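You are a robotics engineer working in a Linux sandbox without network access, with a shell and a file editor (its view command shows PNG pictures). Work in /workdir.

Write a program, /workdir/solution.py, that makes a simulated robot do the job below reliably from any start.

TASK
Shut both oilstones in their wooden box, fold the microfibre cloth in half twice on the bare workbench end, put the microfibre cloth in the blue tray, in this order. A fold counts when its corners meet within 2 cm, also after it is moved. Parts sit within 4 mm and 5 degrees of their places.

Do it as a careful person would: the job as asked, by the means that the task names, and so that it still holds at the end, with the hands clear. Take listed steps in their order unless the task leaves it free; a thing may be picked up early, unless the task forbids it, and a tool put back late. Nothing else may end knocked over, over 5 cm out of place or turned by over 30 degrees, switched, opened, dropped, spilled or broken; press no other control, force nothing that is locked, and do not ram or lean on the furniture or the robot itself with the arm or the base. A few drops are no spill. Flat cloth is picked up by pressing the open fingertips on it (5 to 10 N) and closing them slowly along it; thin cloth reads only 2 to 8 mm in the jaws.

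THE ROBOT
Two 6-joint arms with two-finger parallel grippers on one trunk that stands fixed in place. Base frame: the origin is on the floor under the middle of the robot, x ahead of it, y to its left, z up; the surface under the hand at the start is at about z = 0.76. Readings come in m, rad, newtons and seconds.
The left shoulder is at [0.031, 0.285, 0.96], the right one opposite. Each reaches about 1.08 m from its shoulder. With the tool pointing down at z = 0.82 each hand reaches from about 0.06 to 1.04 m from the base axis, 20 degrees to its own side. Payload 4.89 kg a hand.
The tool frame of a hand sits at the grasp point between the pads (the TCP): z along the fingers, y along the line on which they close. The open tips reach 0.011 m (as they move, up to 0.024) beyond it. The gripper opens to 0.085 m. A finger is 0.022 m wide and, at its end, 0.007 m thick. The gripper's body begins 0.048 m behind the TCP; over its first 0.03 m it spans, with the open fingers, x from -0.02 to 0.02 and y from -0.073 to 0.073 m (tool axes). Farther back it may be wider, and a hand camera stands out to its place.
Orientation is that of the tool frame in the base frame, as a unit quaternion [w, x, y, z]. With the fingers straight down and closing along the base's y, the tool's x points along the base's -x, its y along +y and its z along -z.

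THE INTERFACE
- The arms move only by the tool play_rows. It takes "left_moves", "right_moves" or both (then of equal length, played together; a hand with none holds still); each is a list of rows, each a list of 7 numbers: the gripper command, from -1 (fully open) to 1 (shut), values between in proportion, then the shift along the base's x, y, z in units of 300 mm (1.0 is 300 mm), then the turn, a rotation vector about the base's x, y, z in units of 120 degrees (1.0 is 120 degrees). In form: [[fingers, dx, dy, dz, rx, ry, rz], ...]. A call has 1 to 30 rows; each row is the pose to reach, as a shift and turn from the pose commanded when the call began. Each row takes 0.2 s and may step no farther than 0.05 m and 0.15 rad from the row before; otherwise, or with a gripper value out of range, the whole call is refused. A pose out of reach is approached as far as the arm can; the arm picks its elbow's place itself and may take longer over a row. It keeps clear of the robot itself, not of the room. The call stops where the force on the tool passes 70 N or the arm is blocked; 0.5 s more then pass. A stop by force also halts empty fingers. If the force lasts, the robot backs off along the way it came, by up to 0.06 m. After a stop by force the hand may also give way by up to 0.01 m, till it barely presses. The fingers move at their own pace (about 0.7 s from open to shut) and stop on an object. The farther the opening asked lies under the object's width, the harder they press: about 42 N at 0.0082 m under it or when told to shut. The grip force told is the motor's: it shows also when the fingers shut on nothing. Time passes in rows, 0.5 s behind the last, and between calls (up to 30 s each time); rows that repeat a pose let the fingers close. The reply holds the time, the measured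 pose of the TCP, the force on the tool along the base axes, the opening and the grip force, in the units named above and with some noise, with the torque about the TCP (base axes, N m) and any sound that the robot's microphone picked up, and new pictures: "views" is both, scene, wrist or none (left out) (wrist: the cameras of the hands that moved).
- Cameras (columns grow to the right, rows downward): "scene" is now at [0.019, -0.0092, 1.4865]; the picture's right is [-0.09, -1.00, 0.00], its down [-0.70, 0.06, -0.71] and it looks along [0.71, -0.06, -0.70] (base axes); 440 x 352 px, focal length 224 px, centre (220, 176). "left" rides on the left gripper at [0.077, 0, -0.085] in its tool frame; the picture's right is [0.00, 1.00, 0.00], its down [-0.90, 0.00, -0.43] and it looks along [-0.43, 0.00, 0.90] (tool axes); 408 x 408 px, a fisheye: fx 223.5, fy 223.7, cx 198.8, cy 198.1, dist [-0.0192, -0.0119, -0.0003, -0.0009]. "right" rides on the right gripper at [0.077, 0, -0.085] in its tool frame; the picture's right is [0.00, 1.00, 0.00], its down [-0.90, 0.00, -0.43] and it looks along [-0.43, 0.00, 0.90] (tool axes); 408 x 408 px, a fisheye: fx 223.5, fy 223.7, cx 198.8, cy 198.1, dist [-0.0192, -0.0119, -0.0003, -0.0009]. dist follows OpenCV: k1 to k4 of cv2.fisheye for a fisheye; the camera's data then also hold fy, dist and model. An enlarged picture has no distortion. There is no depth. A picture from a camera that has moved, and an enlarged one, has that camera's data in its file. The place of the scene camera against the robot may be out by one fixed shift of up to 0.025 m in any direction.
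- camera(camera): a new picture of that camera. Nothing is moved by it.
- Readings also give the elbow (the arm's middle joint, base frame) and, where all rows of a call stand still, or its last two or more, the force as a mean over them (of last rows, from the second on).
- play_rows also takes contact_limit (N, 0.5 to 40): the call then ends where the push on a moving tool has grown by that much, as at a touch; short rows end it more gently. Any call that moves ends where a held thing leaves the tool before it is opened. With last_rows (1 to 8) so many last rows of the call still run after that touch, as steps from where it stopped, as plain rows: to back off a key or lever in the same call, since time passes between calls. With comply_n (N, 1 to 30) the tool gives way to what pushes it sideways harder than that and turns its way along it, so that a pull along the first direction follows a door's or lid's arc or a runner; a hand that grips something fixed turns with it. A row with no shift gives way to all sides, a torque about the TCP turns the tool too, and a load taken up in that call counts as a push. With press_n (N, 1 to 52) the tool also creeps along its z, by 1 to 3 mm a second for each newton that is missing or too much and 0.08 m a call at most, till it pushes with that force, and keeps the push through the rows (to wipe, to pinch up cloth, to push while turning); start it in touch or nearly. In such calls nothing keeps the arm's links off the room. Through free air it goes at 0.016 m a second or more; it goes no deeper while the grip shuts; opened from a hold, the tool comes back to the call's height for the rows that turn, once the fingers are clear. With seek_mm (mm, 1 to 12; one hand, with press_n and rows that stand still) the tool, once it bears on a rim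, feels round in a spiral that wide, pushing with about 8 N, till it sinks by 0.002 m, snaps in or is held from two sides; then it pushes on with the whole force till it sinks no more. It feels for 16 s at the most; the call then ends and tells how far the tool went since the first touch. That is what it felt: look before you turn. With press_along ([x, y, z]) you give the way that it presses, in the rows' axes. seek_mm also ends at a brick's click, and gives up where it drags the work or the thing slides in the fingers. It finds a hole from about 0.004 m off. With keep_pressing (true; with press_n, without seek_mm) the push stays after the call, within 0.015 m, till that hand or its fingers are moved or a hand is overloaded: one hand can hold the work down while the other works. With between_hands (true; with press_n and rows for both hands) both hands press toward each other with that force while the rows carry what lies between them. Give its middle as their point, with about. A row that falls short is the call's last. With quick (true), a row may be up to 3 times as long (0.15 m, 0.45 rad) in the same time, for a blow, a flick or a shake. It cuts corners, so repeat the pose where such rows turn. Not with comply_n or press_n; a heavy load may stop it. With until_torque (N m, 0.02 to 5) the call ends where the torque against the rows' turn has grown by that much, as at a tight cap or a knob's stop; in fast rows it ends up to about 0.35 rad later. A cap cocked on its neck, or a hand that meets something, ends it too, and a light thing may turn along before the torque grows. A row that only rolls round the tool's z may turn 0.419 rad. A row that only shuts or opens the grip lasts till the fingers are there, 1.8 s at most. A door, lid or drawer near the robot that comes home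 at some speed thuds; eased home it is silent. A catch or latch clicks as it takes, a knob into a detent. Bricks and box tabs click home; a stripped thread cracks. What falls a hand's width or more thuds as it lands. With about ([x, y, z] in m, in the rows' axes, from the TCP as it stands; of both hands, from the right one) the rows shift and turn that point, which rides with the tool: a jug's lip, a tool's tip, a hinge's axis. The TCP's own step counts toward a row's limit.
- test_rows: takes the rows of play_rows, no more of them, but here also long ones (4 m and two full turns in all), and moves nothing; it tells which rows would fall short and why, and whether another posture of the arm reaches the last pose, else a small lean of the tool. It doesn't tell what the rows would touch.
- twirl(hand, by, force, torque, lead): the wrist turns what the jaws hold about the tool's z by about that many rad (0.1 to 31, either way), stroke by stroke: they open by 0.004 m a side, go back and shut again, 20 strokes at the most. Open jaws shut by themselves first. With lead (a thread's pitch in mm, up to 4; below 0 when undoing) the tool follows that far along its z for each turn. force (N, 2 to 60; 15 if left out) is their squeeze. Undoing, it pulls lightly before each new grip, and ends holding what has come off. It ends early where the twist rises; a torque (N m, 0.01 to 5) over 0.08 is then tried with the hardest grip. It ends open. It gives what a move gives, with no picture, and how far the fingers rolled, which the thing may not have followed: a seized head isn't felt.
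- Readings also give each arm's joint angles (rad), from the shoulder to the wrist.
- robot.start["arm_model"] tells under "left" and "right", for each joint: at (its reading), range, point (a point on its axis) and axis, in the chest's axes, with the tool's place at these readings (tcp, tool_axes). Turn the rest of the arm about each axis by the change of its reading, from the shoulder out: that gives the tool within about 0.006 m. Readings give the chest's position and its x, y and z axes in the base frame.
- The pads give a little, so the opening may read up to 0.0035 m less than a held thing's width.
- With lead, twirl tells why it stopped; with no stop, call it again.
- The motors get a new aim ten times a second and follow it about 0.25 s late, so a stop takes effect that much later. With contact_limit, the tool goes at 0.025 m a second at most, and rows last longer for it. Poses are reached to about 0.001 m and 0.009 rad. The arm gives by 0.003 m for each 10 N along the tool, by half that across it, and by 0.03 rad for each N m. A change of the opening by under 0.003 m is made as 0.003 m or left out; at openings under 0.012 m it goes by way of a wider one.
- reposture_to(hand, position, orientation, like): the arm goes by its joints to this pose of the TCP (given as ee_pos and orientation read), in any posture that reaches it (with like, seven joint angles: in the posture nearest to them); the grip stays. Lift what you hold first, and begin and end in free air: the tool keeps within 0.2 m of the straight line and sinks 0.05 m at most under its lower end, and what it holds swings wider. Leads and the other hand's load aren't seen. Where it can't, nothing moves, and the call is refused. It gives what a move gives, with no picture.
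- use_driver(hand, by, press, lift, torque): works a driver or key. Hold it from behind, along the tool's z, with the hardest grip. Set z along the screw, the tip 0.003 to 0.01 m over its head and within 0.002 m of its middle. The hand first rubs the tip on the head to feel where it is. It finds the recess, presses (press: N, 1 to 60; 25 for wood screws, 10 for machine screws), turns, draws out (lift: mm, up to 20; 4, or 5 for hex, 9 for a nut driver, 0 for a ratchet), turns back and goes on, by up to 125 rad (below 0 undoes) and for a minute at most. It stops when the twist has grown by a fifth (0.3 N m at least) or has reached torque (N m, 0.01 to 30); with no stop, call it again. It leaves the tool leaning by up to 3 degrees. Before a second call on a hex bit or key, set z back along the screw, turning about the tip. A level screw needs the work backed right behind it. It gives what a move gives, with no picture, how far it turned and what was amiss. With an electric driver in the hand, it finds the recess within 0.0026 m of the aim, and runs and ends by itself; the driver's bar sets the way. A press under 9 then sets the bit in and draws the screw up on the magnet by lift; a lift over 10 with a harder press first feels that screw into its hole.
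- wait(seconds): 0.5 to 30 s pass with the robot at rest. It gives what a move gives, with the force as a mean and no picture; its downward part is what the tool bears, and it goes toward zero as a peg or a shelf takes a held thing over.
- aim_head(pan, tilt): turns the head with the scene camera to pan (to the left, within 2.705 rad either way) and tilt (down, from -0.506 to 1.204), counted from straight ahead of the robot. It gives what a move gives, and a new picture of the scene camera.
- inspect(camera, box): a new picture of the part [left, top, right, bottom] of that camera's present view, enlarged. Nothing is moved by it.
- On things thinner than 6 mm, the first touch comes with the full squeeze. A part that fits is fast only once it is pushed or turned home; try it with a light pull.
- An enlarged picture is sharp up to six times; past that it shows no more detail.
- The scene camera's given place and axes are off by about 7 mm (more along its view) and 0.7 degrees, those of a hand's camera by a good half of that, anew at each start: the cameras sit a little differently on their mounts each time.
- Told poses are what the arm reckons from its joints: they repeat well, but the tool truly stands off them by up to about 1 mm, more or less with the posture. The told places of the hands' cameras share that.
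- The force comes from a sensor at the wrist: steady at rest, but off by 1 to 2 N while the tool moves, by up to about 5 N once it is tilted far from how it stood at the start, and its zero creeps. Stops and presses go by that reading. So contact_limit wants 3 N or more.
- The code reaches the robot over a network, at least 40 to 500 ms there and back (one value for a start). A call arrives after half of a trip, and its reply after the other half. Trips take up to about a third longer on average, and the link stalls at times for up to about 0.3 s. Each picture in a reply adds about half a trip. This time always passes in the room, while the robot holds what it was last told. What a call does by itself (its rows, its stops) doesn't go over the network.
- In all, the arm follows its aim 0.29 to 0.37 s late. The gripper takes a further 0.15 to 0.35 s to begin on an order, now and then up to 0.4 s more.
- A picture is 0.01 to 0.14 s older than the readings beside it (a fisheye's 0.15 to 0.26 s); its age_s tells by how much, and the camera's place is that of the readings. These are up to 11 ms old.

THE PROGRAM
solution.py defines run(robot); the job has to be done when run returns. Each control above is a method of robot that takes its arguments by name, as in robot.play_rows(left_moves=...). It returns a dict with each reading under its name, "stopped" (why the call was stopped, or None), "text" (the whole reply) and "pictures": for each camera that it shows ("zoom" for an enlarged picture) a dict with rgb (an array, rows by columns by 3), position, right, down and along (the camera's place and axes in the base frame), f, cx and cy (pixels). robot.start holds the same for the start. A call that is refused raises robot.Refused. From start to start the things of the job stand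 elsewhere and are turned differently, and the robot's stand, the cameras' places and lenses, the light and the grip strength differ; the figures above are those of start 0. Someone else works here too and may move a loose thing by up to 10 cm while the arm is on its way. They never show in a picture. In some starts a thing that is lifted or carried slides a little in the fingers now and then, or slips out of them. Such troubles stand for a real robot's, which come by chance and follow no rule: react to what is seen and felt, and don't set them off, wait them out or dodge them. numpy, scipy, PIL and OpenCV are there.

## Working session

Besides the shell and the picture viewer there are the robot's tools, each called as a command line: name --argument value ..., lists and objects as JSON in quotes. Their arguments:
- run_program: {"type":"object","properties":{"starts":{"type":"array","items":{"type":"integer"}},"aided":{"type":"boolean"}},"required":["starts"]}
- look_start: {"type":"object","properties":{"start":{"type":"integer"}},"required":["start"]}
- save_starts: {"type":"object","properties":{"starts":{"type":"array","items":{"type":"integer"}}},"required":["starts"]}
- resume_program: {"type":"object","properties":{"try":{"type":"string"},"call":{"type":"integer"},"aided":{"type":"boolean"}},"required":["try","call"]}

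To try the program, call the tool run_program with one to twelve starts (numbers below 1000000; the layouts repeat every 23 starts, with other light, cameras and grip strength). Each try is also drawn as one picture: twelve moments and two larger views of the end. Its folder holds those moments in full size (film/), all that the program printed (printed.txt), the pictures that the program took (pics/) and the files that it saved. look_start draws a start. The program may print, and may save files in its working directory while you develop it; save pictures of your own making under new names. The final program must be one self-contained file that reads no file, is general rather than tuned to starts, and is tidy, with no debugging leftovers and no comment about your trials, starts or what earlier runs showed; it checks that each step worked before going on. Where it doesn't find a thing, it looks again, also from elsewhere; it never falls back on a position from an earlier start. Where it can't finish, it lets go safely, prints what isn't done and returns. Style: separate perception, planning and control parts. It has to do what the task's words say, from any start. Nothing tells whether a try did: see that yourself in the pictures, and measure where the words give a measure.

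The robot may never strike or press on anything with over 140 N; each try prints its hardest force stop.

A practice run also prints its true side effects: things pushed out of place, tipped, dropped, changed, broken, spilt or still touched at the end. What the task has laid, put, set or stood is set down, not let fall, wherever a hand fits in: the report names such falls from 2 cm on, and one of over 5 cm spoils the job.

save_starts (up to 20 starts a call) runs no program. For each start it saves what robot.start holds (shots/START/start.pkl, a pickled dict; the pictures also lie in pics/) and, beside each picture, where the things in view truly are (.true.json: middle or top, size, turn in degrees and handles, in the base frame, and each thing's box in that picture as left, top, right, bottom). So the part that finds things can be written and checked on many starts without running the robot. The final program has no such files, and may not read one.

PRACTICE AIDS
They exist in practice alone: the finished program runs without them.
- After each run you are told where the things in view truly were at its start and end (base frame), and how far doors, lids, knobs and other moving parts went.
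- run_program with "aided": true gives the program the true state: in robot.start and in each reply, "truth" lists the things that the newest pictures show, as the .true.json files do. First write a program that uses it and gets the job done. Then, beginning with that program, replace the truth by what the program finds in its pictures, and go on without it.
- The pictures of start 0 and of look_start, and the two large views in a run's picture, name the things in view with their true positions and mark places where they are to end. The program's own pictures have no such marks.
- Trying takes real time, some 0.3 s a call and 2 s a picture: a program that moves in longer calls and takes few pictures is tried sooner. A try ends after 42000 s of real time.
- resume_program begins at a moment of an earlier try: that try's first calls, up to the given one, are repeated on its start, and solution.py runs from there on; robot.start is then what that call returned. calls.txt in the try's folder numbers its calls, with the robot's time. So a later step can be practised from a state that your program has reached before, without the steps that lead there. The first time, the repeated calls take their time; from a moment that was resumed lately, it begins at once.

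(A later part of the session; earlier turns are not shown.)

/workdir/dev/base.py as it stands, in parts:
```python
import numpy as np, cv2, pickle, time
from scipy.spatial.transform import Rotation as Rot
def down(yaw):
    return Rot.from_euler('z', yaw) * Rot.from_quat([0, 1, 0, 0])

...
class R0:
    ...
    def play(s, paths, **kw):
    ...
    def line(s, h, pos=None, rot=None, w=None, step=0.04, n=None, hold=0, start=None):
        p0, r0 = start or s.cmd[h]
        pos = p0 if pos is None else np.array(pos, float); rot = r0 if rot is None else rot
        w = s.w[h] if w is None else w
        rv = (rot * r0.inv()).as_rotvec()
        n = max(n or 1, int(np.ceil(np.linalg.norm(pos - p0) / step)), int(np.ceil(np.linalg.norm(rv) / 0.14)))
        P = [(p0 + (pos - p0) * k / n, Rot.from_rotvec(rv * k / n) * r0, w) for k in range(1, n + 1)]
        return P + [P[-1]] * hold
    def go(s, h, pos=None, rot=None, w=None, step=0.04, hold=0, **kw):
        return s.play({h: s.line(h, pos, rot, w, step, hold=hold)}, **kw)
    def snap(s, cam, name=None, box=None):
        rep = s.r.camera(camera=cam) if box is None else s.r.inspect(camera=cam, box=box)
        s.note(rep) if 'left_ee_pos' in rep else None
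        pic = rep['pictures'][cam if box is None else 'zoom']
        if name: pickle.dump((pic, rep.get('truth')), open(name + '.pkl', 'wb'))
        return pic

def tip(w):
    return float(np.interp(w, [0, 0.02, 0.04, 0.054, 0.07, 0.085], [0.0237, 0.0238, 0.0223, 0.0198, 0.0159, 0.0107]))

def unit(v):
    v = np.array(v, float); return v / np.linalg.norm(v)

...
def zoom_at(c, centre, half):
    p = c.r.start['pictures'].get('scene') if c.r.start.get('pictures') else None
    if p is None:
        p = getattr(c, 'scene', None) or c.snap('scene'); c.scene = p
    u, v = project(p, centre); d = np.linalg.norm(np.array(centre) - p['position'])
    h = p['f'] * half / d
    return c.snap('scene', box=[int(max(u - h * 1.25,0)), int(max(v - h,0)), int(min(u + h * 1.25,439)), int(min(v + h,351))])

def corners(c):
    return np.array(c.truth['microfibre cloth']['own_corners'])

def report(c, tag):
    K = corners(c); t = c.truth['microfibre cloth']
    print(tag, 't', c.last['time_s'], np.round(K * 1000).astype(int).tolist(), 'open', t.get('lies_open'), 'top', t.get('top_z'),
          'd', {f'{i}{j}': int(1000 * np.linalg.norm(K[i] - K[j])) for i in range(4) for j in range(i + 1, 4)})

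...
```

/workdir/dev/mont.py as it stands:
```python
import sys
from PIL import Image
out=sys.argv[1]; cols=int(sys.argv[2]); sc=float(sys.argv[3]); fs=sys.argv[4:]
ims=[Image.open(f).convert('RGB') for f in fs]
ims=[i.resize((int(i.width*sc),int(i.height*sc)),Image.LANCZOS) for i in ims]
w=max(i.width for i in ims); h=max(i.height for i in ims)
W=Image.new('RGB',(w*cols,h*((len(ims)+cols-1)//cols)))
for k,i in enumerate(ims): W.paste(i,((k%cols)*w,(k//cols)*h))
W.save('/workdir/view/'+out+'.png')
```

run_program --starts '[8,31,54]' --aided true

```text
start 8: the program ran to its end; ended at 34 s after 19 calls; force stops 0; side effects: none; picture: runs/005_start8/film.png
truly, at the start (base frame, m): wooden box middle [0.819, -0.128, 0.769], turned -23.0 degrees; long oilstone middle [0.506, -0.384, 0.776], turned 7.0 degrees; short oilstone middle [0.608, -0.372, 0.776], turned 7.0 degrees; wooden lid middle [0.541, -0.28, 0.775], turned 3.0 degrees; microfibre cloth middle [0.601, 0.135, 0.763], its own corners [[0.441, 0.31, 0.763], [0.429, -0.014, 0.764], [0.751, -0.032, 0.763], [0.763, 0.29, 0.765]], 100% lying open; bare workbench end top [0.61, -0.04, 0.76], turned -90.0 degrees; hone tray top [0.551, -0.329, 0.764], turned 5.0 degrees; blue tray middle [0.551, -0.329, 0.77], turned 5.0 degrees
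truly, at the end (base frame, m): wooden box middle [0.819, -0.128, 0.769], turned -23.0 degrees; long oilstone middle [0.506, -0.384, 0.776], turned 7.0 degrees; short oilstone middle [0.608, -0.372, 0.776], turned 7.0 degrees; wooden lid middle [0.541, -0.28, 0.775], turned 3.0 degrees; microfibre cloth middle [0.507, 0.142, 0.766], its own corners [[0.45, 0.309, 0.763], [0.442, -0.014, 0.763], [0.408, -0.012, 0.766], [0.42, 0.309, 0.766]], 57% lying open; bare workbench end top [0.61, -0.04, 0.76], turned -90.0 degrees; hone tray top [0.551, -0.329, 0.764], turned 5.0 degrees; blue tray middle [0.551, -0.329, 0.77], turned 5.0 degrees; charger clip jaw middle [0.71, 0.419, 0.772], turned to -0.0 degrees (shut 0.0, open 22.0); charger lead middle [0.682, 0.533, 0.786]; charger clip middle [0.711, 0.417, 0.766], turned -80.0 degrees; old battery charger middle [0.798, 0.524, 0.827], turned -80.0 degrees; old water pump middle [0.615, 0.711, 0.84], turned -90.0 degrees
truly, parts that move: charger clip jaw turns from 0 (shut) to 22 (open) degrees: -0 at the start, -0 to -0 on the way, -0 at the end
/workdir/runs/005_start8 ['.link', 'solution.py', 'printed.txt', 'pics']
start t 0.0 [[441, 310, 763], [429, -14, 764], [751, -32, 763], [763, 290, 765]] open 1.0 top 0.766 d {'01': 324, '02': 461, '03': 322, '12': 322, '13': 451, '23': 322}
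touch left [0.7508, 0.2757, 0.7856] [-0.2, 0.2, 1.8] layer mm 3.3
touch right [0.7393, -0.0162, 0.7849] [-0.3, 0.2, 1.9] layer mm 2.6
pinched left [0.7506, 0.2752, 0.7867] [-0.7, 0.1, 6.2] 0.0065 7.7 None
pinched right [0.7389, -0.0155, 0.786] [-1.7, -0.6, 7.8] 0.0088 9.5 None
pinched t 18.4 [[458, 309, 763], [444, -14, 764], [740, -30, 764], [753, 288, 766]] open 0.98 top 0.776 d {'01': 323, '02': 440, '03': 295, '12': 296, '13': 432, '23': 318}
[0.0059, 0.0088]
lifted t 20.3 [[457, 309, 763], [444, -14, 764], [720, -29, 800], [733, 289, 802]] open 0.91 top 0.813 d {'01': 323, '02': 429, '03': 279, '12': 278, '13': 420, '23': 318}
half t 23.8 [[457, 309, 763], [444, -14, 764], [580, -21, 886], [593, 298, 889]] open 0.53 top 0.899 d {'01': 323, '02': 373, '03': 185, '12': 182, '13': 367, '23': 319}
over t 27.1 [[450, 309, 763], [440, -14, 762], [437, -13, 771], [450, 306, 774]] open 0.48 top 0.784 d {'01': 323, '02': 322, '03': 11, '12': 9, '13': 320, '23': 319}
open t 29.5 [[451, 309, 763], [443, -14, 763], [421, -7, 790], [433, 301, 793]] open 0.56 top 0.793 d {'01': 323, '02': 318, '03': 35, '12': 35, '13': 316, '23': 308}
end t 34.3 [[450, 309, 763], [442, -14, 763], [408, -12, 766], [420, 309, 766]] open 0.57 top 0.78 d {'01': 323, '02': 323, '03': 30, '12': 34, '13': 323, '23': 321}

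start 31: the program ran to its end; ended at 35 s after 19 calls; force stops 0; side effects: none; picture: runs/005_start31/film.png
truly, at the start (base frame, m): wooden box middle [0.819, -0.128, 0.769], turned -23.0 degrees; long oilstone middle [0.506, -0.383, 0.776], turned 7.0 degrees; short oilstone middle [0.608, -0.372, 0.776], turned 7.0 degrees; wooden lid middle [0.541, -0.28, 0.775], turned 3.0 degrees; microfibre cloth middle [0.601, 0.135, 0.763], its own corners [[0.441, 0.31, 0.763], [0.429, -0.014, 0.764], [0.751, -0.032, 0.763], [0.763, 0.29, 0.765]], 100% lying open; bare workbench end top [0.61, -0.04, 0.76], turned -90.0 degrees; hone tray top [0.551, -0.329, 0.764], turned 5.0 degrees; blue tray middle [0.551, -0.329, 0.77], turned 5.0 degrees; charger clip jaw middle [0.71, 0.42, 0.772], turned to -0.0 degrees (shut 0.0, open 22.0); charger clip middle [0.711, 0.417, 0.766], turned -80.0 degrees
truly, at the end (base frame, m): wooden box middle [0.819, -0.128, 0.769], turned -23.0 degrees; long oilstone middle [0.506, -0.383, 0.776], turned 7.0 degrees; short oilstone middle [0.608, -0.372, 0.776], turned 7.0 degrees; wooden lid middle [0.541, -0.28, 0.775], turned 3.0 degrees; microfibre cloth middle [0.49, 0.143, 0.767], its own corners [[0.451, 0.309, 0.763], [0.442, -0.014, 0.763], [0.43, -0.012, 0.771], [0.441, 0.308, 0.78]], 52% lying open; bare workbench end top [0.61, -0.04, 0.76], turned -90.0 degrees; hone tray top [0.551, -0.329, 0.764], turned 5.0 degrees; blue tray middle [0.551, -0.329, 0.77], turned 5.0 degrees; charger clip jaw middle [0.71, 0.42, 0.772], turned to -0.0 degrees (shut 0.0, open 22.0); charger lead middle [0.682, 0.533, 0.786]; charger clip middle [0.711, 0.417, 0.766], turned -80.0 degrees; old battery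 charger middle [0.798, 0.525, 0.827], turned -80.0 degrees; old water pump middle [0.615, 0.711, 0.84], turned -90.0 degrees
truly, parts that move: charger clip jaw turns from 0 (shut) to 22 (open) degrees: -0 at the start, -0 to -0 on the way, -0 at the end
/workdir/runs/005_start31 ['.link', 'solution.py', 'printed.txt', 'pics']
start t 0.0 [[441, 310, 763], [429, -14, 764], [751, -32, 763], [763, 290, 765]] open 1.0 top 0.766 d {'01': 324, '02': 461, '03': 322, '12': 322, '13': 451, '23': 322}
touch left [0.735, 0.2765, 0.7864] [-0.6, 0.5, 2.0] layer mm 4.1
touch right [0.7229, -0.0154, 0.7863] [0.0, 0.0, 1.8] layer mm 4.0
pinched left [0.7355, 0.2762, 0.7877] [-1.9, 0.3, 6.6] 0.0075 5.8 None
pinched right [0.7236, -0.0148, 0.7874] [-0.9, 0.1, 6.8] 0.0065 5.0 None
pinched t 18.7 [[458, 309, 763], [447, -15, 764], [734, -30, 761], [748, 291, 762]] open 0.94 top 0.781 d {'01': 324, '02': 437, '03': 290, '12': 287, '13': 429, '23': 321}
[0.0067, 0.006]
lifted t 20.7 [[457, 309, 763], [446, -15, 764], [706, -29, 788], [722, 292, 789]] open 0.84 top 0.814 d {'01': 324, '02': 420, '03': 266, '12': 261, '13': 413, '23': 321}
half t 24.4 [[457, 309, 763], [446, -15, 764], [566, -21, 875], [582, 300, 877]] open 0.48 top 0.901 d {'01': 324, '02': 365, '03': 169, '12': 163, '13': 361, '23': 321}
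over t 27.8 [[447, 309, 763], [441, -14, 762], [430, -12, 768], [443, 308, 769]] open 0.49 top 0.786 d {'01': 323, '02': 321, '03': 7, '12': 12, '13': 322, '23': 320}
open t 30.1 [[451, 309, 763], [443, -14, 763], [431, -12, 772], [440, 308, 781]] open 0.52 top 0.781 d {'01': 323, '02': 321, '03': 21, '12': 15, '13': 322, '23': 320}
end t 35.0 [[451, 309, 763], [442, -14, 763], [430, -12, 771], [441, 308, 780]] open 0.52 top 0.78 d {'01': 323, '02': 321, '03': 19, '12': 14, '13': 322, '23': 320}

start 54: the program ran to its end; ended at 36 s after 19 calls; force stops 0; side effects: none; picture: runs/005_start54/film.png
truly, at the start (base frame, m): wooden box middle [0.819, -0.128, 0.769], turned -23.0 degrees; long oilstone middle [0.506, -0.383, 0.776], turned 7.0 degrees; short oilstone middle [0.608, -0.372, 0.776], turned 7.0 degrees; wooden lid middle [0.541, -0.28, 0.775], turned 3.0 degrees; microfibre cloth middle [0.601, 0.135, 0.763], its own corners [[0.441, 0.31, 0.763], [0.429, -0.014, 0.764], [0.751, -0.032, 0.763], [0.763, 0.29, 0.765]], 100% lying open; bare workbench end top [0.61, -0.04, 0.76], turned -90.0 degrees; hone tray top [0.551, -0.329, 0.764], turned 5.0 degrees; blue tray middle [0.551, -0.329, 0.77], turned 5.0 degrees; charger clip jaw middle [0.71, 0.42, 0.772], turned to -0.0 degrees (shut 0.0, open 22.0); charger clip middle [0.711, 0.417, 0.766], turned -80.0 degrees
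truly, at the end (base frame, m): wooden box middle [0.819, -0.128, 0.769], turned -23.0 degrees; long oilstone middle [0.506, -0.383, 0.776], turned 7.0 degrees; short oilstone middle [0.608, -0.372, 0.776], turned 7.0 degrees; wooden lid middle [0.541, -0.28, 0.775], turned 3.0 degrees; microfibre cloth middle [0.487, 0.14, 0.768], its own corners [[0.441, 0.308, 0.763], [0.426, -0.013, 0.763], [0.452, -0.006, 0.775], [0.454, 0.303, 0.779]], 47% lying open; bare workbench end top [0.61, -0.04, 0.76], turned -90.0 degrees; hone tray top [0.551, -0.329, 0.764], turned 5.0 degrees; blue tray middle [0.551, -0.329, 0.77], turned 5.0 degrees; charger clip jaw middle [0.71, 0.42, 0.772], turned to -0.0 degrees (shut 0.0, open 22.0); charger lead middle [0.682, 0.533, 0.786]; charger clip middle [0.711, 0.417, 0.766], turned -80.0 degrees; old battery charger middle [0.798, 0.525, 0.827], turned -80.0 degrees; old water pump middle [0.615, 0.711, 0.84], turned -90.0 degrees
truly, parts that move: charger clip jaw turns from 0 (shut) to 22 (open) degrees: -0 at the start, -0 to -0 on the way, -0 at the end
/workdir/runs/005_start54 ['.link', 'solution.py', 'printed.txt', 'pics']
start t 0.0 [[441, 310, 763], [429, -14, 764], [751, -32, 763], [763, 290, 765]] open 1.0 top 0.766 d {'01': 324, '02': 461, '03': 322, '12': 322, '13': 451, '23': 322}
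touch left [0.75, 0.2625, 0.7863] [-0.4, 0.0, 2.1] layer mm 4.0
touch right [0.7406, -0.0026, 0.7866] [-1.1, -0.1, 3.1] layer mm 4.3
pinched left [0.7502, 0.26, 0.7875] [-0.8, -7.3, 6.2] 0.0084 18.1 None
pinched right [0.7405, -0.0002, 0.7875] [0.1, 6.6, 7.4] 0.0067 16.7 None
pinched t 15.8 [[447, 310, 763], [432, -14, 764], [752, -12, 761], [762, 272, 761]] open 0.98 top 0.774 d {'01': 324, '02': 443, '03': 317, '12': 320, '13': 436, '23': 284}
[0.0081, 0.0051]
lifted t 18.2 [[447, 310, 763], [432, -13, 764], [733, -6, 788], [742, 268, 788]] open 0.92 top 0.809 d {'01': 323, '02': 426, '03': 299, '12': 302, '13': 419, '23': 274}
half t 22.3 [[447, 310, 763], [432, -13, 764], [592, 2, 875], [602, 276, 876]] open 0.5 top 0.897 d {'01': 323, '02': 358, '03': 194, '12': 195, '13': 353, '23': 274}
over t 26.1 [[441, 310, 763], [426, -13, 764], [453, 7, 769], [463, 286, 770]] open 0.46 top 0.782 d {'01': 323, '02': 303, '03': 33, '12': 33, '13': 301, '23': 279}
open t 30.1 [[438, 303, 763], [426, -11, 763], [454, 3, 779], [460, 293, 779]] open 0.46 top 0.785 d {'01': 314, '02': 300, '03': 28, '12': 35, '13': 306, '23': 290}
end t 35.4 [[441, 308, 763], [426, -13, 763], [452, -6, 775], [454, 303, 779]] open 0.47 top 0.78 d {'01': 321, '02': 314, '03': 21, '12': 29, '13': 317, '23': 309}
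```

```bash
cd /workdir/runs; python3 ../dev/mont.py m 4 1 $(for s in 8 31 54; do ls 005_start$s/pics/*zoom.png | sed -n '2p;5p;7p;8p'; done)
```

```text
(no output)
```

View /workdir/view/m.png

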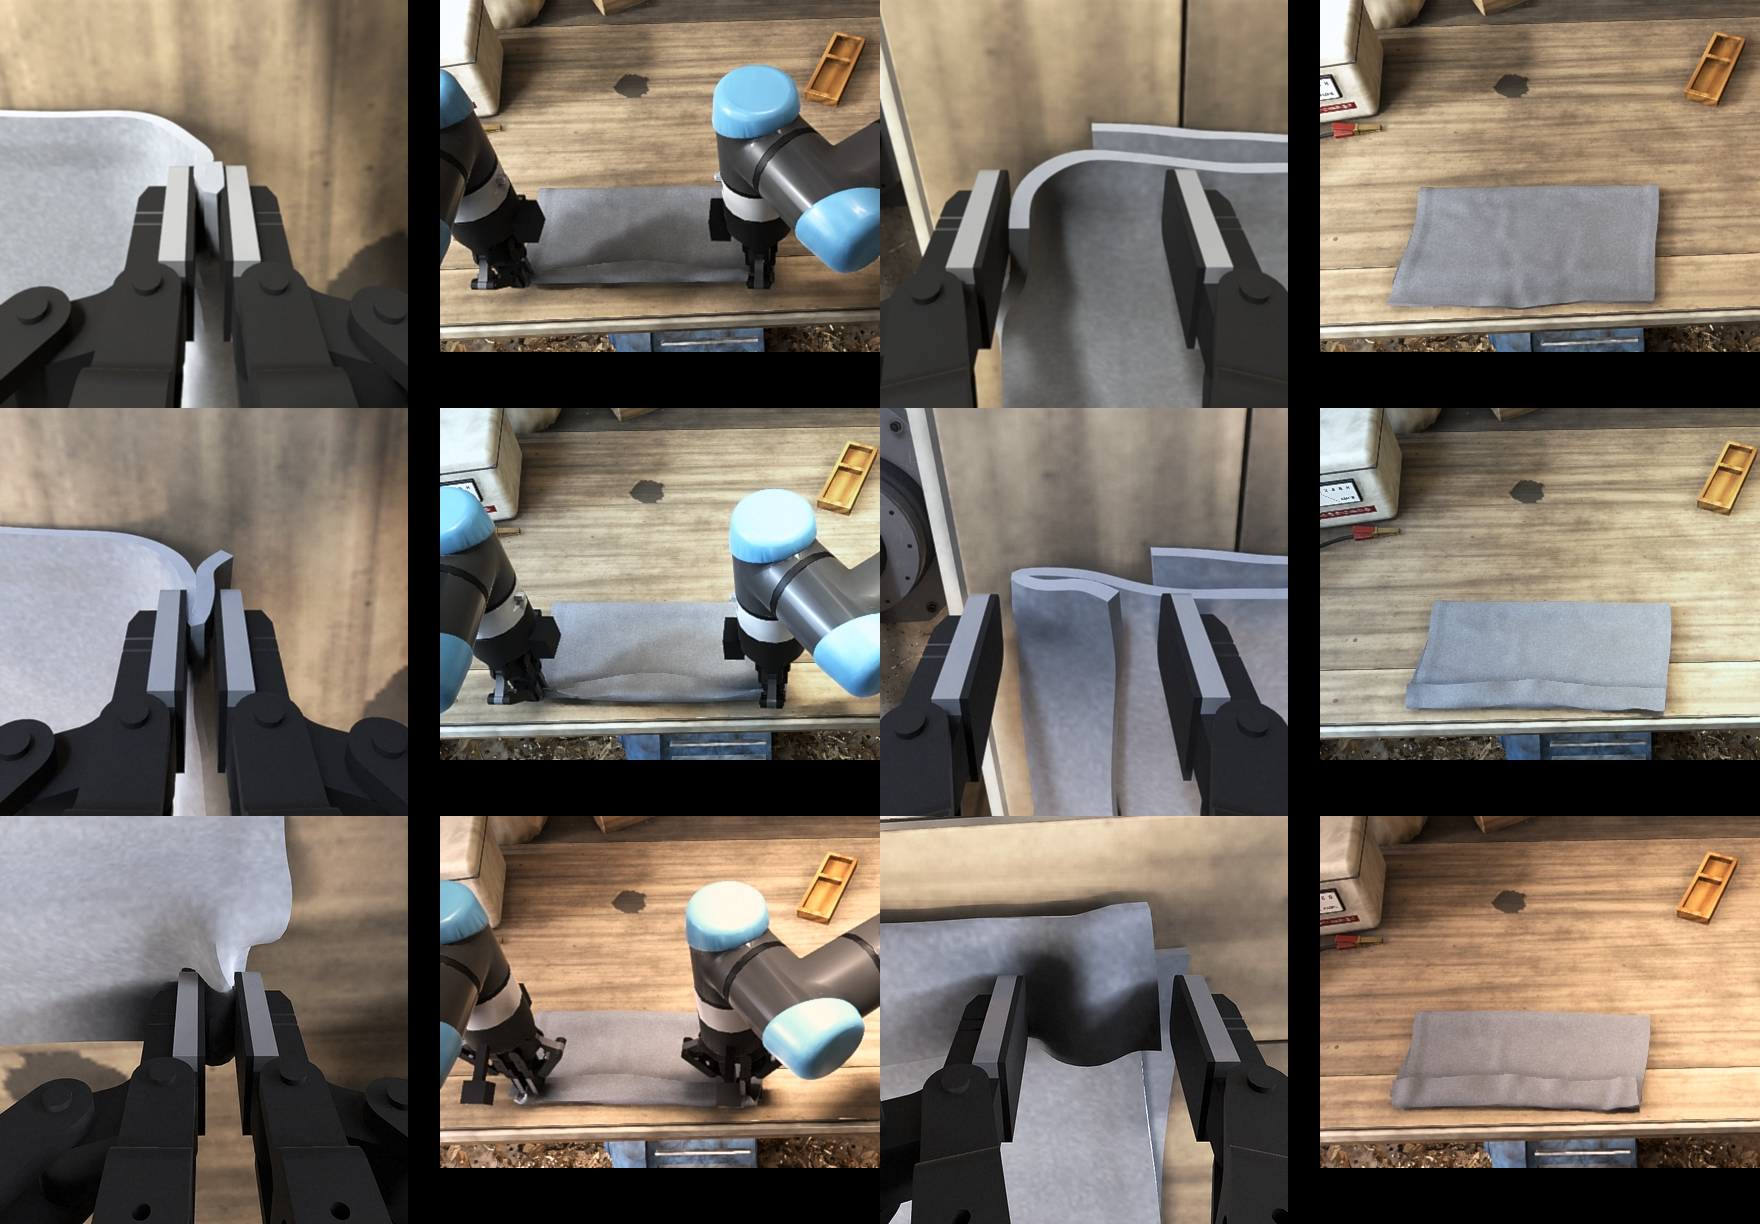

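```bash
cd /workdir; python3 - <<'E'
s=open('dev/base.py').read()
s=s.replace("import numpy as np, cv2, pickle, time","import numpy as np, cv2, pickle, time, os, re\n_log=open('log.txt','a')\n_print=print\ndef print(*a): _print(*a,file=_log,flush=True)\nSTART=int((re.findall(r'start(\\d+)', os.getcwd()) or [0])[-1])")
s+='''
def edge_pinch(c, edge, inward, rots, w0=0.04, depth=0.032, press=7, layers=1, keep_inner=False, rate=0.005, z0=0.76):
    H = list(edge)
    pts = {h: np.array(edge[h]) + inward * (depth - w0 / 2) for h in H}
    c.play({h: c.line(h, [*pts[h][:2], z0 + 0.09], rots[h], w0) for h in H})
    c.play({h: c.line(h, [*pts[h][:2], z0 + tip(w0) + 0.01 + 0.008 * layers], hold=1) for h in H})
    for h in H:
        rep = c.go(h, [*pts[h][:2], z0 + tip(w0) - 0.004], step=0.003, contact_limit=3.5)
        print('touch', h, rep[h + '_ee_pos'], rep[h + '_wrist_force'], 'layer mm', round((rep[h+'_ee_pos'][2]-tip(w0)-0.76)*1000,1))
    n = int(np.ceil(w0 / rate))
    ws = [w0] * 4 + list(np.linspace(w0, 0, n + 1)[1:]) + [0] * 4
    sh = inward * (0.5 if keep_inner else 0)
    wl = [w0] + ws[:-1]
    rep = c.play({h: [(c.cmd[h][0] + sh * (w0 - max(v, 0.008)), c.cmd[h][1], w) for w, v in zip(ws, wl)] for h in H}, press_n=press)
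    for h in H: print('pinched', h, rep[h + '_ee_pos'], rep[h + '_wrist_force'], rep[h + '_width'], rep[h + '_gripper_force'], rep['stopped'])

def arc(c, h, goal, top, n=22):
    p0, r = c.cmd[h]; s = np.linspace(0, 1, n + 1)[1:]
    z = np.interp(s, [0, 0.15, 0.35, 0.5, 0.65, 0.85, 1], [0, 0.45, 0.9, 1, 0.9, 0.45, 0]) * top
    return [(p0 + (np.array(goal) - p0) * a + [0, 0, b], r, 0) for a, b in zip(s, z)]

def park(c, H=('left', 'right')):
    c.play({h: c.line(h, [0.5, (1 if h == 'left' else -1) * 0.33, 1.05]) for h in H})
'''
open('dev/base.py','w').write(s)
E
cat > dev/e3.py <<'E'
def fold1(c):
    K = corners(c); report(c, 'start')
    near = {'left': K[0], 'right': K[1]}
    ey = unit(K[0] - K[1]); ex = unit(K[3] + K[2] - K[0] - K[1]); ex[2]=0; a = np.arctan2(ex[1], ex[0])
    side = {'left': 1, 'right': -1}
    mid = K.mean(0)
    rots = {h: down(a - side[h] * np.pi / 2) for h in near}
    edge_pinch(c, {h: near[h] - side[h] * ey * 0.02 for h in near}, ex, rots)
    c.snap('scene'); report(c, 'pinched')
    c.play({h: c.line(h, c.cmd[h][0] + [0, 0, 0.01], step=0.01) + c.line(h, c.cmd[h][0] + [0, 0, 0.015] - ex * 0.13, step=0.015, start=(c.cmd[h][0] + [0, 0, 0.01], rots[h])) for h in near})
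    print([c.last[h + '_width'] for h in near])
    zoom_at(c, mid, 0.25); report(c, 'dragged')
    K = corners(c); far = {'left': K[3], 'right': K[2]}
    goal = {h: far[h] - ex * 0.03 - side[h] * ey * 0.02 for h in far}
    for h in goal: goal[h][2] = 0.76 + 0.024 + 0.014
    c.play({h: arc(c, h, goal[h], 0.11) for h in far}); c.snap('left'); zoom_at(c, mid, 0.25); report(c, 'over')
    c.play({h: c.line(h, w=0.04, hold=3) for h in far})
    c.play({h: c.line(h, c.cmd[h][0] + [0, 0, 0.08], step=0.02) for h in far})
    park(c)
    zoom_at(c, mid, 0.25); report(c, 'fold1')

def fold2(c, **kw):
    K = corners(c); mid = K.mean(0)
    R = (K[1] + K[2]) / 2; L = (K[0] + K[3]) / 2
    ey = unit((L - R) * [1, 1, 0]); ex = np.array([ey[1], -ey[0], 0]); a = np.arctan2(ex[1], ex[0])
    at = kw.pop('at', 0.07)
    edge_pinch(c, {'left': R - ex * at}, ey, {'left': down(a)}, layers=2, **kw)
    c.snap('left', box=[100, 110, 300, 310]); report(c, 'pinched2')
    K = corners(c); L = (K[0] + K[3]) / 2
    goal = L - ex * at - ey * 0.03; goal[2] = 0.76 + 0.024 + 0.022
    P = arc(c, 'left', goal, 0.10)
    c.play({'left': P[:6]}); c.snap('left'); zoom_at(c, mid - ex * 0.08, 0.2); report(c, 'up2'); print(c.last['left_width'])
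    c.play({'left': P[6:]}); zoom_at(c, mid - ex * 0.08, 0.2); report(c, 'over2')
    c.go('left', w=0.04, hold=3)
    c.go('left', c.cmd['left'][0] + [0, 0, 0.08], step=0.02)
    c.snap('left')
    park(c, ['left'])
    zoom_at(c, mid - ex * 0.08, 0.2); report(c, 'fold2')

def run(robot):
    c = R0(robot)
    fold1(c); fold2(c)
E
cat dev/base.py dev/e3.py > solution.py
```

```text
(no output)
```

run_program --starts '[7]' --aided true

```text
start 7: the program ran to its end; ended at 65 s after 30 calls; force stops 0; side effects: none; picture: runs/006_start7/film.png
truly, at the start (base frame, m): wooden box middle [0.938, -0.178, 0.769], turned -102.0 degrees; long oilstone middle [0.658, -0.265, 0.776], turned -88.0 degrees; short oilstone middle [0.66, -0.368, 0.776], turned -88.0 degrees; wooden lid middle [0.758, -0.31, 0.775], turned -92.0 degrees; microfibre cloth middle [0.837, 0.182, 0.763], its own corners [[0.659, 0.338, 0.763], [0.682, 0.016, 0.764], [1.005, 0.032, 0.763], [0.982, 0.354, 0.765]], 100% lying open; bare workbench end top [0.76, -0.04, 0.76], turned -90.0 degrees; hone tray top [0.708, -0.315, 0.764], turned -90.0 degrees; blue tray middle [0.708, -0.315, 0.77], turned -90.0 degrees
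truly, at the end (base frame, m): wooden box middle [0.938, -0.178, 0.769], turned -102.0 degrees; long oilstone middle [0.658, -0.265, 0.776], turned -88.0 degrees; short oilstone middle [0.66, -0.368, 0.776], turned -88.0 degrees; wooden lid middle [0.758, -0.31, 0.775], turned -92.0 degrees; microfibre cloth middle [0.763, 0.253, 0.772], its own corners [[0.836, 0.339, 0.771], [0.83, 0.343, 0.775], [0.837, 0.334, 0.783], [0.833, 0.339, 0.764]], 27% lying open; bare workbench end top [0.76, -0.04, 0.76], turned -90.0 degrees; hone tray top [0.708, -0.315, 0.764], turned -90.0 degrees; blue tray middle [0.708, -0.315, 0.77], turned -90.0 degrees
truly, parts that move: charger clip jaw turns from 0 (shut) to 22 (open) degrees: -0 at the start, -0 to -0 on the way, -0 at the end
```

```bash
cd /workdir/runs; d=$(ls -d * | tail -1); cat $d/log.txt; cat $d/calls.txt | tr '\n' ';'; python3 ../dev/mont.py m 4 1 $(ls $d/pics/*.png | tail -n +5)
```

```text
start t 0.0 [[659, 338, 763], [682, 16, 764], [1005, 32, 763], [982, 354, 765]] open 1.0 top 0.766 d {'01': 322, '02': 461, '03': 323, '12': 323, '13': 451, '23': 322}
touch left [0.6727, 0.3182, 0.786] [0.3, 0.4, 2.1] layer mm 3.7
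touch right [0.6928, 0.0361, 0.7853] [-0.4, -0.4, 2.0] layer mm 3.0
pinched left [0.6739, 0.3186, 0.7869] [1.4, 0.4, 6.4] 0.0065 5.9 None
pinched right [0.694, 0.0363, 0.7864] [0.6, 0.8, 7.4] 0.0065 7.8 None
pinched t 19.4 [[670, 338, 765], [694, 19, 764], [990, 31, 763], [966, 354, 765]] open 0.99 top 0.776 d {'01': 319, '02': 443, '03': 296, '12': 296, '13': 431, '23': 323}
[0.0065, 0.0059]
dragged t 22.7 [[540, 331, 777], [563, 12, 775], [857, 26, 763], [833, 348, 765]] open 0.98 top 0.787 d {'01': 319, '02': 440, '03': 293, '12': 294, '13': 431, '23': 322}
over t 28.9 [[800, 346, 774], [823, 27, 772], [861, 27, 763], [832, 348, 765]] open 0.53 top 0.788 d {'01': 319, '02': 324, '03': 33, '12': 39, '13': 321, '23': 322}
fold1 t 36.3 [[833, 349, 775], [854, 28, 775], [860, 27, 763], [832, 349, 765]] open 0.53 top 0.778 d {'01': 321, '02': 323, '03': 10, '12': 13, '13': 321, '23': 323}
touch left [0.7855, 0.0338, 0.7884] [-0.2, 0.2, 2.2] layer mm 6.1
pinched left [0.7857, 0.0341, 0.7894] [0.1, 0.6, 7.3] 0.0085 11.5 None
pinched2 t 52.5 [[835, 333, 775], [846, 12, 778], [852, 11, 763], [834, 333, 765]] open 0.51 top 0.785 d {'01': 321, '02': 322, '03': 10, '12': 16, '13': 321, '23': 322}
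up2 t 54.5 [[835, 333, 775], [843, 89, 849], [842, 76, 838], [834, 333, 765]] open 0.41 top 0.859 d {'01': 255, '02': 264, '03': 10, '12': 17, '13': 258, '23': 267}
0.0085
over2 t 58.7 [[834, 339, 774], [826, 286, 806], [825, 270, 800], [833, 339, 765]] open 0.26 top 0.816 d {'01': 62, '02': 74, '03': 9, '12': 17, '13': 67, '23': 77}
fold2 t 65.0 [[836, 339, 771], [830, 343, 775], [837, 334, 783], [833, 339, 764]] open 0.27 top 0.797 d {'01': 8, '02': 13, '03': 7, '12': 13, '13': 12, '23': 20}
1 4.3 s play_rows;2 5.6 s play_rows;3 7.8 s play_rows;4 10.1 s play_rows;5 19.4 s play_rows;6 19.5 s camera;7 22.7 s play_rows;8 22.8 s inspect;9 28.9 s play_rows;10 28.9 s camera;11 29.1 s inspect;12 31.2 s play_rows;13 32.8 s play_rows;14 36.3 s play_rows;15 36.4 s inspect;16 39.6 s play_rows;17 41.0 s play_rows;18 43.3 s play_rows;19 52.5 s play_rows;20 52.5 s inspect;21 54.5 s play_rows;22 54.6 s camera;23 54.7 s inspect;24 58.7 s play_rows;25 58.8 s inspect;26 61.0 s play_rows;27 62.5 s play_rows;28 62.6 s camera;29 65.0 s play_rows;30 65.1 s inspect;
```

View /workdir/view/m.png

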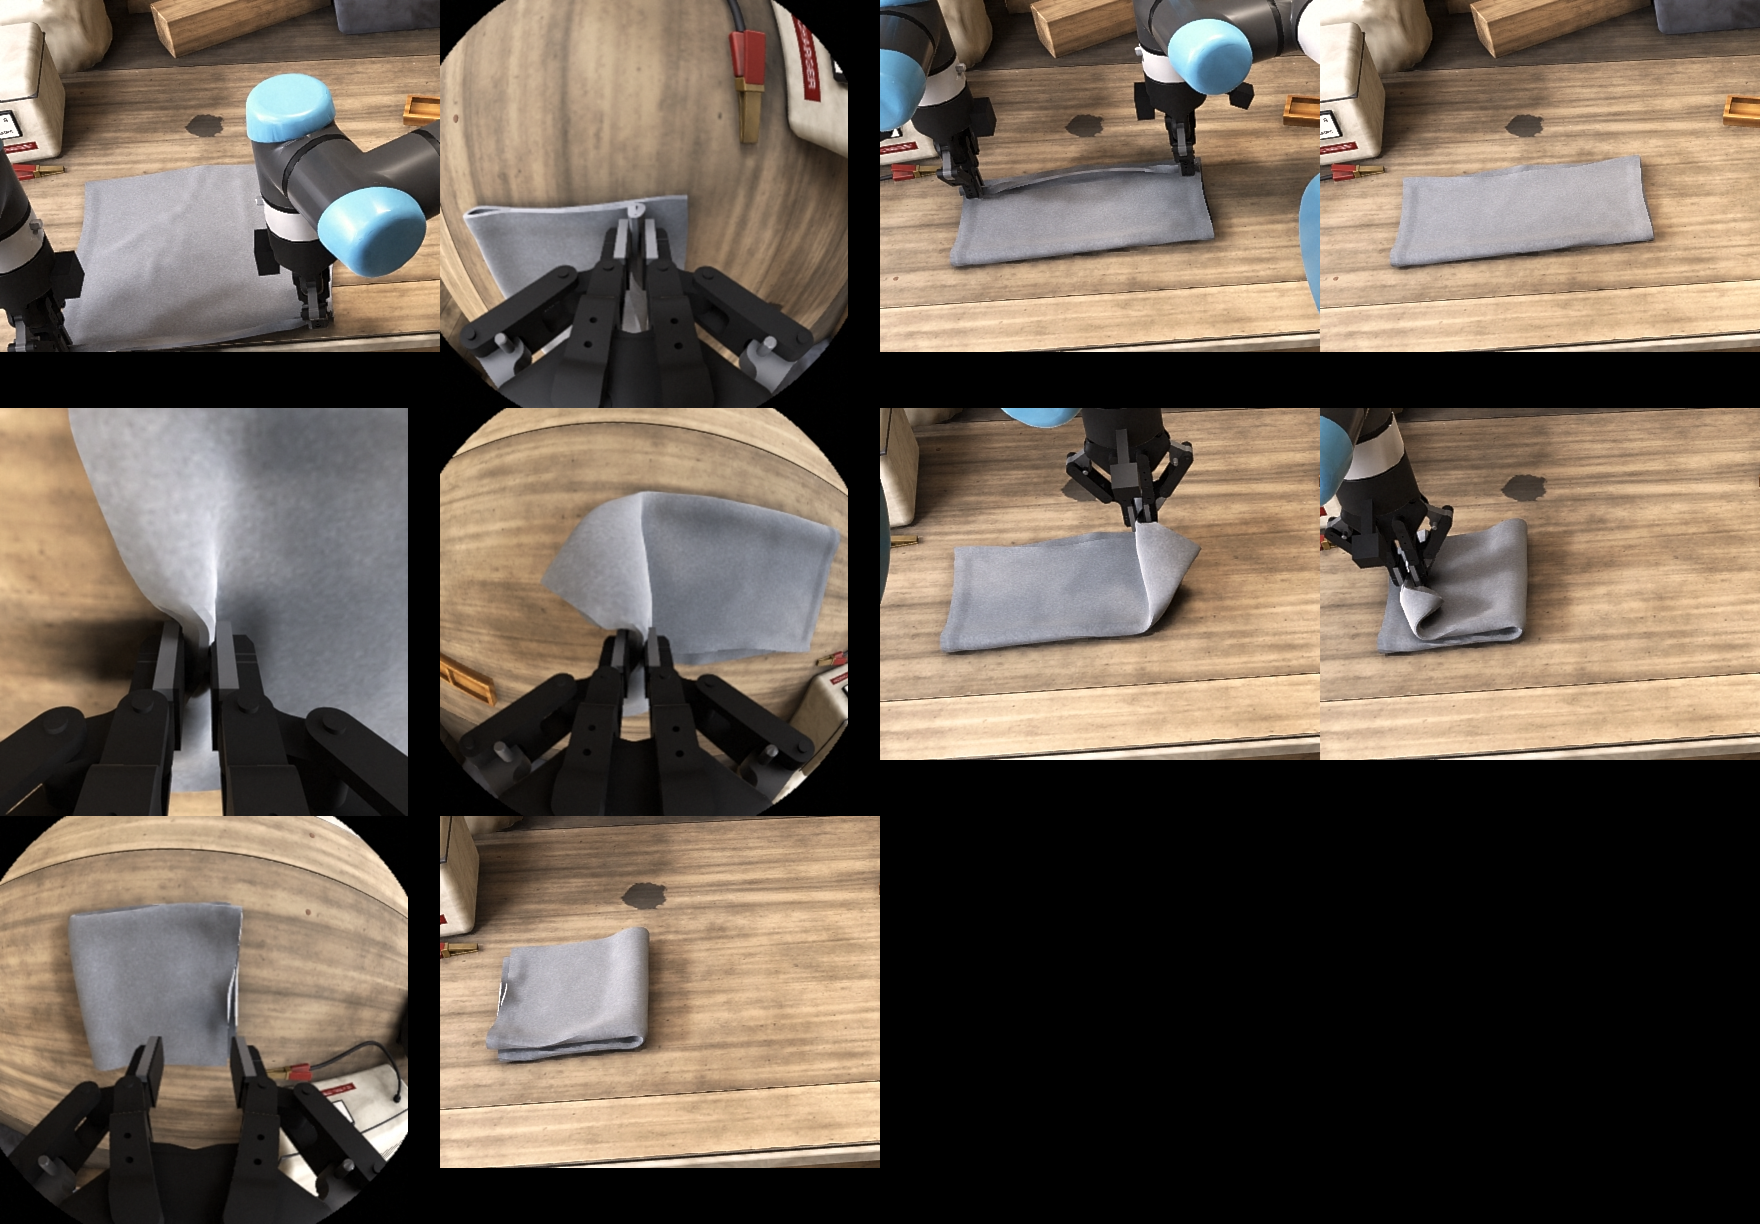

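```bash
cd /workdir; python3 - <<'E'
s=open('dev/base.py').read()
s=s.replace("'d', {f'{i}{j}': int(1000 * np.linalg.norm(K[i] - K[j])) for i in range(4) for j in range(i + 1, 4)})","'dxy', [int(1000 * np.linalg.norm((K[i] - K[j])[:2])) for i in range(4) for j in range(i + 1, 4)])")
open('dev/base.py','w').write(s)
E
cat > dev/e4.py <<'E'
def run(robot):
    c = R0(robot)
    c.scene = c.snap('scene'); report(c, 'start')
    K = corners(c); ctr = np.array(c.truth['microfibre cloth']['centre'])
    a = np.radians(4); ex = np.array([np.cos(a), np.sin(a), 0]); ey = np.array([-ex[1], ex[0], 0])
    edge = ctr - ey * 0.078
    r = Rot.from_rotvec(-ey * np.radians(8)) * down(a)
    edge_pinch(c, {'right': edge}, ey, {'right': r}, layers=5, w0=0.05, depth=0.04)
    c.snap('right', box=[100, 110, 300, 310]); zoom_at(c, ctr, 0.2); report(c, 'pinched')
    p0 = c.cmd['right'][0]
    c.go('right', p0 + [0, 0, 0.08] - ey * 0.03, step=0.012); zoom_at(c, ctr, 0.2); report(c, 'up'); print(c.last['right_width'])
    c.go('right', p0 + [0, 0, 0.19] - ey * 0.12, down(a), step=0.015, hold=2); zoom_at(c, p0 + [0, -0.12, 0.08], 0.2); c.snap('right'); report(c, 'hang'); print(c.last['right_width'])
    tgt = np.array([0.70, -0.04, 0.76])
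    c.go('right', tgt + ey * 0.07 + [0, 0, 0.20], step=0.02, hold=3); c.snap('scene'); report(c, 'above')
    P = c.line('right', tgt + ey * 0.06 + [0, 0, 0.165], step=0.01)
    P += c.line('right', tgt - ey * 0.05 + [0, 0, 0.04], step=0.012, start=P[-1][:2])
    c.play({'right': P}); zoom_at(c, tgt, 0.2); report(c, 'laid')
    c.go('right', w=0.05, hold=3)
    c.go('right', c.cmd['right'][0] + [0, 0, 0.08], step=0.02)
    c.snap('right')
    park(c, ['right'])
    zoom_at(c, tgt, 0.15); report(c, 'end')
    robot.wait(seconds=3); c.snap('scene'); report(c, 'end+3')
E
cat dev/base.py dev/e4.py > solution.py
cat > dev/last.sh <<'E'
cd /workdir/runs; d=$(ls -d * | tail -1); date; echo $d; cat $d/log.txt; python3 ../dev/mont.py m ${1:-4} ${2:-0.8} $(ls $d/pics/*.png | grep -v '/000_' | grep -v scene)
E
```

```text
(no output)
```

resume_program --try "runs/006_start7" --call 30 --aided true

```text
start 7: the program ran to its end; ended at 105 s after 23 calls; force stops 0; side effects: none; picture: runs/007_start7/film.png
truly, at the start (base frame, m): wooden box middle [0.938, -0.178, 0.769], turned -102.0 degrees; long oilstone middle [0.658, -0.265, 0.776], turned -88.0 degrees; short oilstone middle [0.66, -0.368, 0.776], turned -88.0 degrees; wooden lid middle [0.758, -0.31, 0.775], turned -92.0 degrees; microfibre cloth middle [0.837, 0.182, 0.763], its own corners [[0.659, 0.338, 0.763], [0.682, 0.016, 0.764], [1.005, 0.032, 0.763], [0.982, 0.354, 0.765]], 100% lying open; bare workbench end top [0.76, -0.04, 0.76], turned -90.0 degrees; hone tray top [0.708, -0.315, 0.764], turned -90.0 degrees; blue tray middle [0.708, -0.315, 0.77], turned -90.0 degrees
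truly, at the end (base frame, m): wooden box middle [0.938, -0.178, 0.769], turned -102.0 degrees; long oilstone middle [0.658, -0.265, 0.776], turned -88.0 degrees; short oilstone middle [0.66, -0.368, 0.776], turned -88.0 degrees; wooden lid middle [0.758, -0.31, 0.775], turned -92.0 degrees; microfibre cloth middle [0.684, -0.036, 0.777], its own corners [[0.745, 0.028, 0.763], [0.745, 0.039, 0.766], [0.752, 0.044, 0.771], [0.736, 0.015, 0.763]], 23% lying open; hone tray top [0.708, -0.315, 0.764], turned -90.0 degrees; blue tray middle [0.708, -0.315, 0.77], turned -90.0 degrees
truly, parts that move: charger clip jaw turns from 0 (shut) to 22 (open) degrees: -0 at the start, -0 to -0 on the way, -0 at the end
```

```bash
bash /workdir/dev/last.sh
```

```text
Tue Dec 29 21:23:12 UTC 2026
007_start7
start t 65.1 [[836, 339, 771], [830, 343, 775], [837, 334, 783], [833, 339, 764]] open 0.27 top 0.797 dxy [7, 5, 3, 11, 5, 6]
touch right [0.7678, 0.1898, 0.7933] [-0.5, -1.1, 2.6] layer mm 12.8
pinched right [0.7675, 0.1915, 0.7954] [-0.3, 0.7, 6.8] 0.0108 25.6 None
pinched t 80.3 [[837, 325, 771], [831, 329, 776], [837, 318, 783], [835, 325, 764]] open 0.25 top 0.799 dxy [7, 7, 2, 12, 5, 7]
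up t 82.9 [[847, 250, 770], [841, 255, 775], [849, 247, 782], [845, 250, 764]] open 0.19 top 0.87 dxy [7, 3, 2, 11, 6, 5]
0.0104
hang t 86.2 [[818, 63, 807], [827, 73, 820], [839, 88, 835], [814, 46, 805]] open 0.11 top 0.981 dxy [13, 32, 17, 19, 29, 48]
0.0104
above t 88.8 [[738, 26, 781], [747, 35, 794], [758, 49, 810], [734, 8, 778]] open 0.11 top 0.955 dxy [12, 30, 18, 17, 29, 47]
laid t 93.2 [[750, 6, 763], [755, 15, 766], [763, 17, 774], [739, -6, 763]] open 0.22 top 0.803 dxy [10, 17, 16, 8, 26, 33]
end t 100.7 [[745, 28, 763], [745, 39, 766], [752, 44, 771], [736, 15, 763]] open 0.23 top 0.803 dxy [11, 17, 15, 8, 25, 33]
end+3 t 100.7 [[745, 28, 763], [745, 39, 766], [752, 44, 771], [736, 15, 763]] open 0.23 top 0.803 dxy [11, 17, 15, 8, 25, 33]
```

View /workdir/view/m.png

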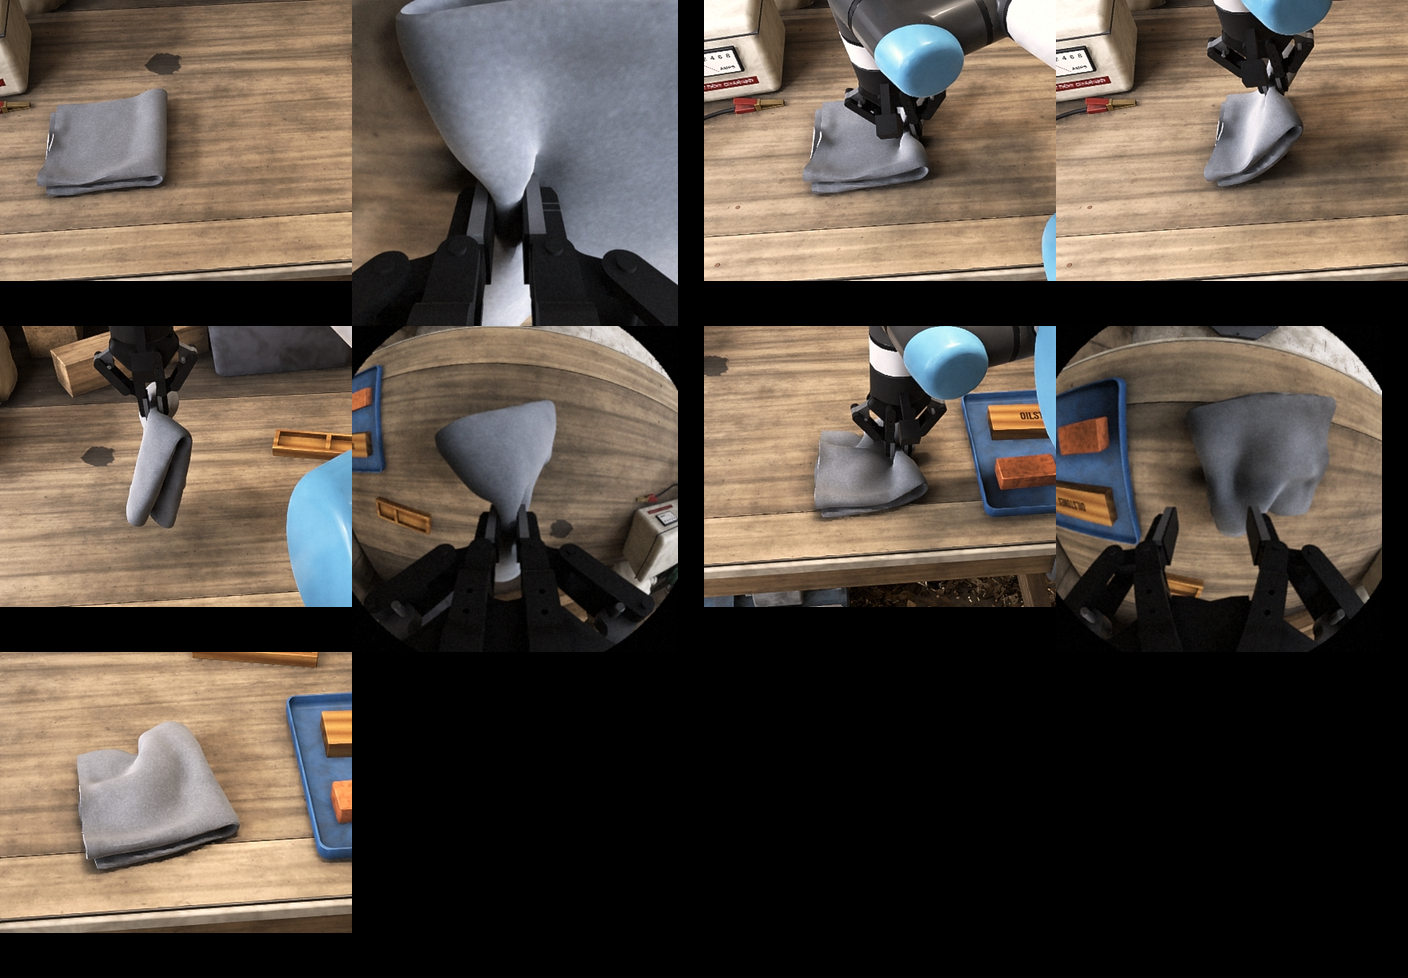

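```bash
cd /workdir; cat > dev/e5.py <<'E'
def wrap(a, ref=0.0, period=np.pi):
    return ref + (a - ref + period / 2) % period - period / 2

def run(robot):
    c = R0(robot); h = 'right'
    c.scene = robot.start['pictures']['scene']
    b = c.truth['wooden box']; by = np.radians(b['yaw']); bp = np.array(b['centre']); u = np.array([np.cos(by), np.sin(by), 0])
    for name, off, wd, depth in (('long oilstone', -0.030, 0.04, 0.010), ('short oilstone', 0.045, 0.04, 0.010), ('wooden lid', 0, 0.054, 0.015)):
        t = dict(c.truth[name]); y = wrap(np.radians(t['yaw']), np.pi / 2); p = np.array(t['centre']); top = t['foot_top_z'][1]
        c.go(h, [p[0], p[1], 0.86], down(y), w=wd + 0.02)
        c.go(h, [p[0], p[1], top - depth + tip(wd)], step=0.015, hold=1)
        rep = c.go(h, w=0, hold=5); print(name, 'grip', rep['right_width'], rep['right_gripper_force'], rep['right_ee_pos'], rep['right_wrist_force'])
        rep = c.go(h, [p[0], p[1], 0.85], step=0.015, hold=3); print('lifted', rep['right_width'], rep['right_wrist_force'], rep['right_torque'])
        c.snap(h); print(c.truth[name], rep['right_ee_pos'])
        if name == 'wooden lid':
            c.go(h, [0.6, -0.15, 1.0]); c.go(h, rot=Rot.from_euler('y', 1.3) * down(y)); 
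            zoom_at(c, c.cmd[h][0], 0.1)
            c.go(h, rot=down(y))
        q = bp + u * off; yy = wrap(by, y)
        c.go(h, [q[0], q[1], 0.86], down(yy))
        rep = c.go(h, [q[0], q[1], 0.778 + (top - 0.764) - depth + tip(wd) + (0.018 if name == 'wooden lid' else 0.006)], step=0.01, hold=2); c.snap(h); print('above', rep['right_ee_pos'], rep['right_wrist_force'], c.truth[name])
        rep = c.go(h, [q[0], q[1], 0.795], step=0.002, contact_limit=5); print('down', rep['right_ee_pos'], rep['right_wrist_force'], rep['right_torque'], rep['stopped'])
        c.snap(h); print(c.truth[name], c.truth['wooden box'])
        c.go(h, w=wd + 0.012, hold=4)
        c.go(h, [q[0], q[1], 0.86], step=0.02); c.snap(h); print(c.truth[name], c.truth['wooden box'])
    park(c); zoom_at(c, bp, 0.1)
E
cat dev/base.py dev/e5.py > solution.py
```

```text
(no output)
```

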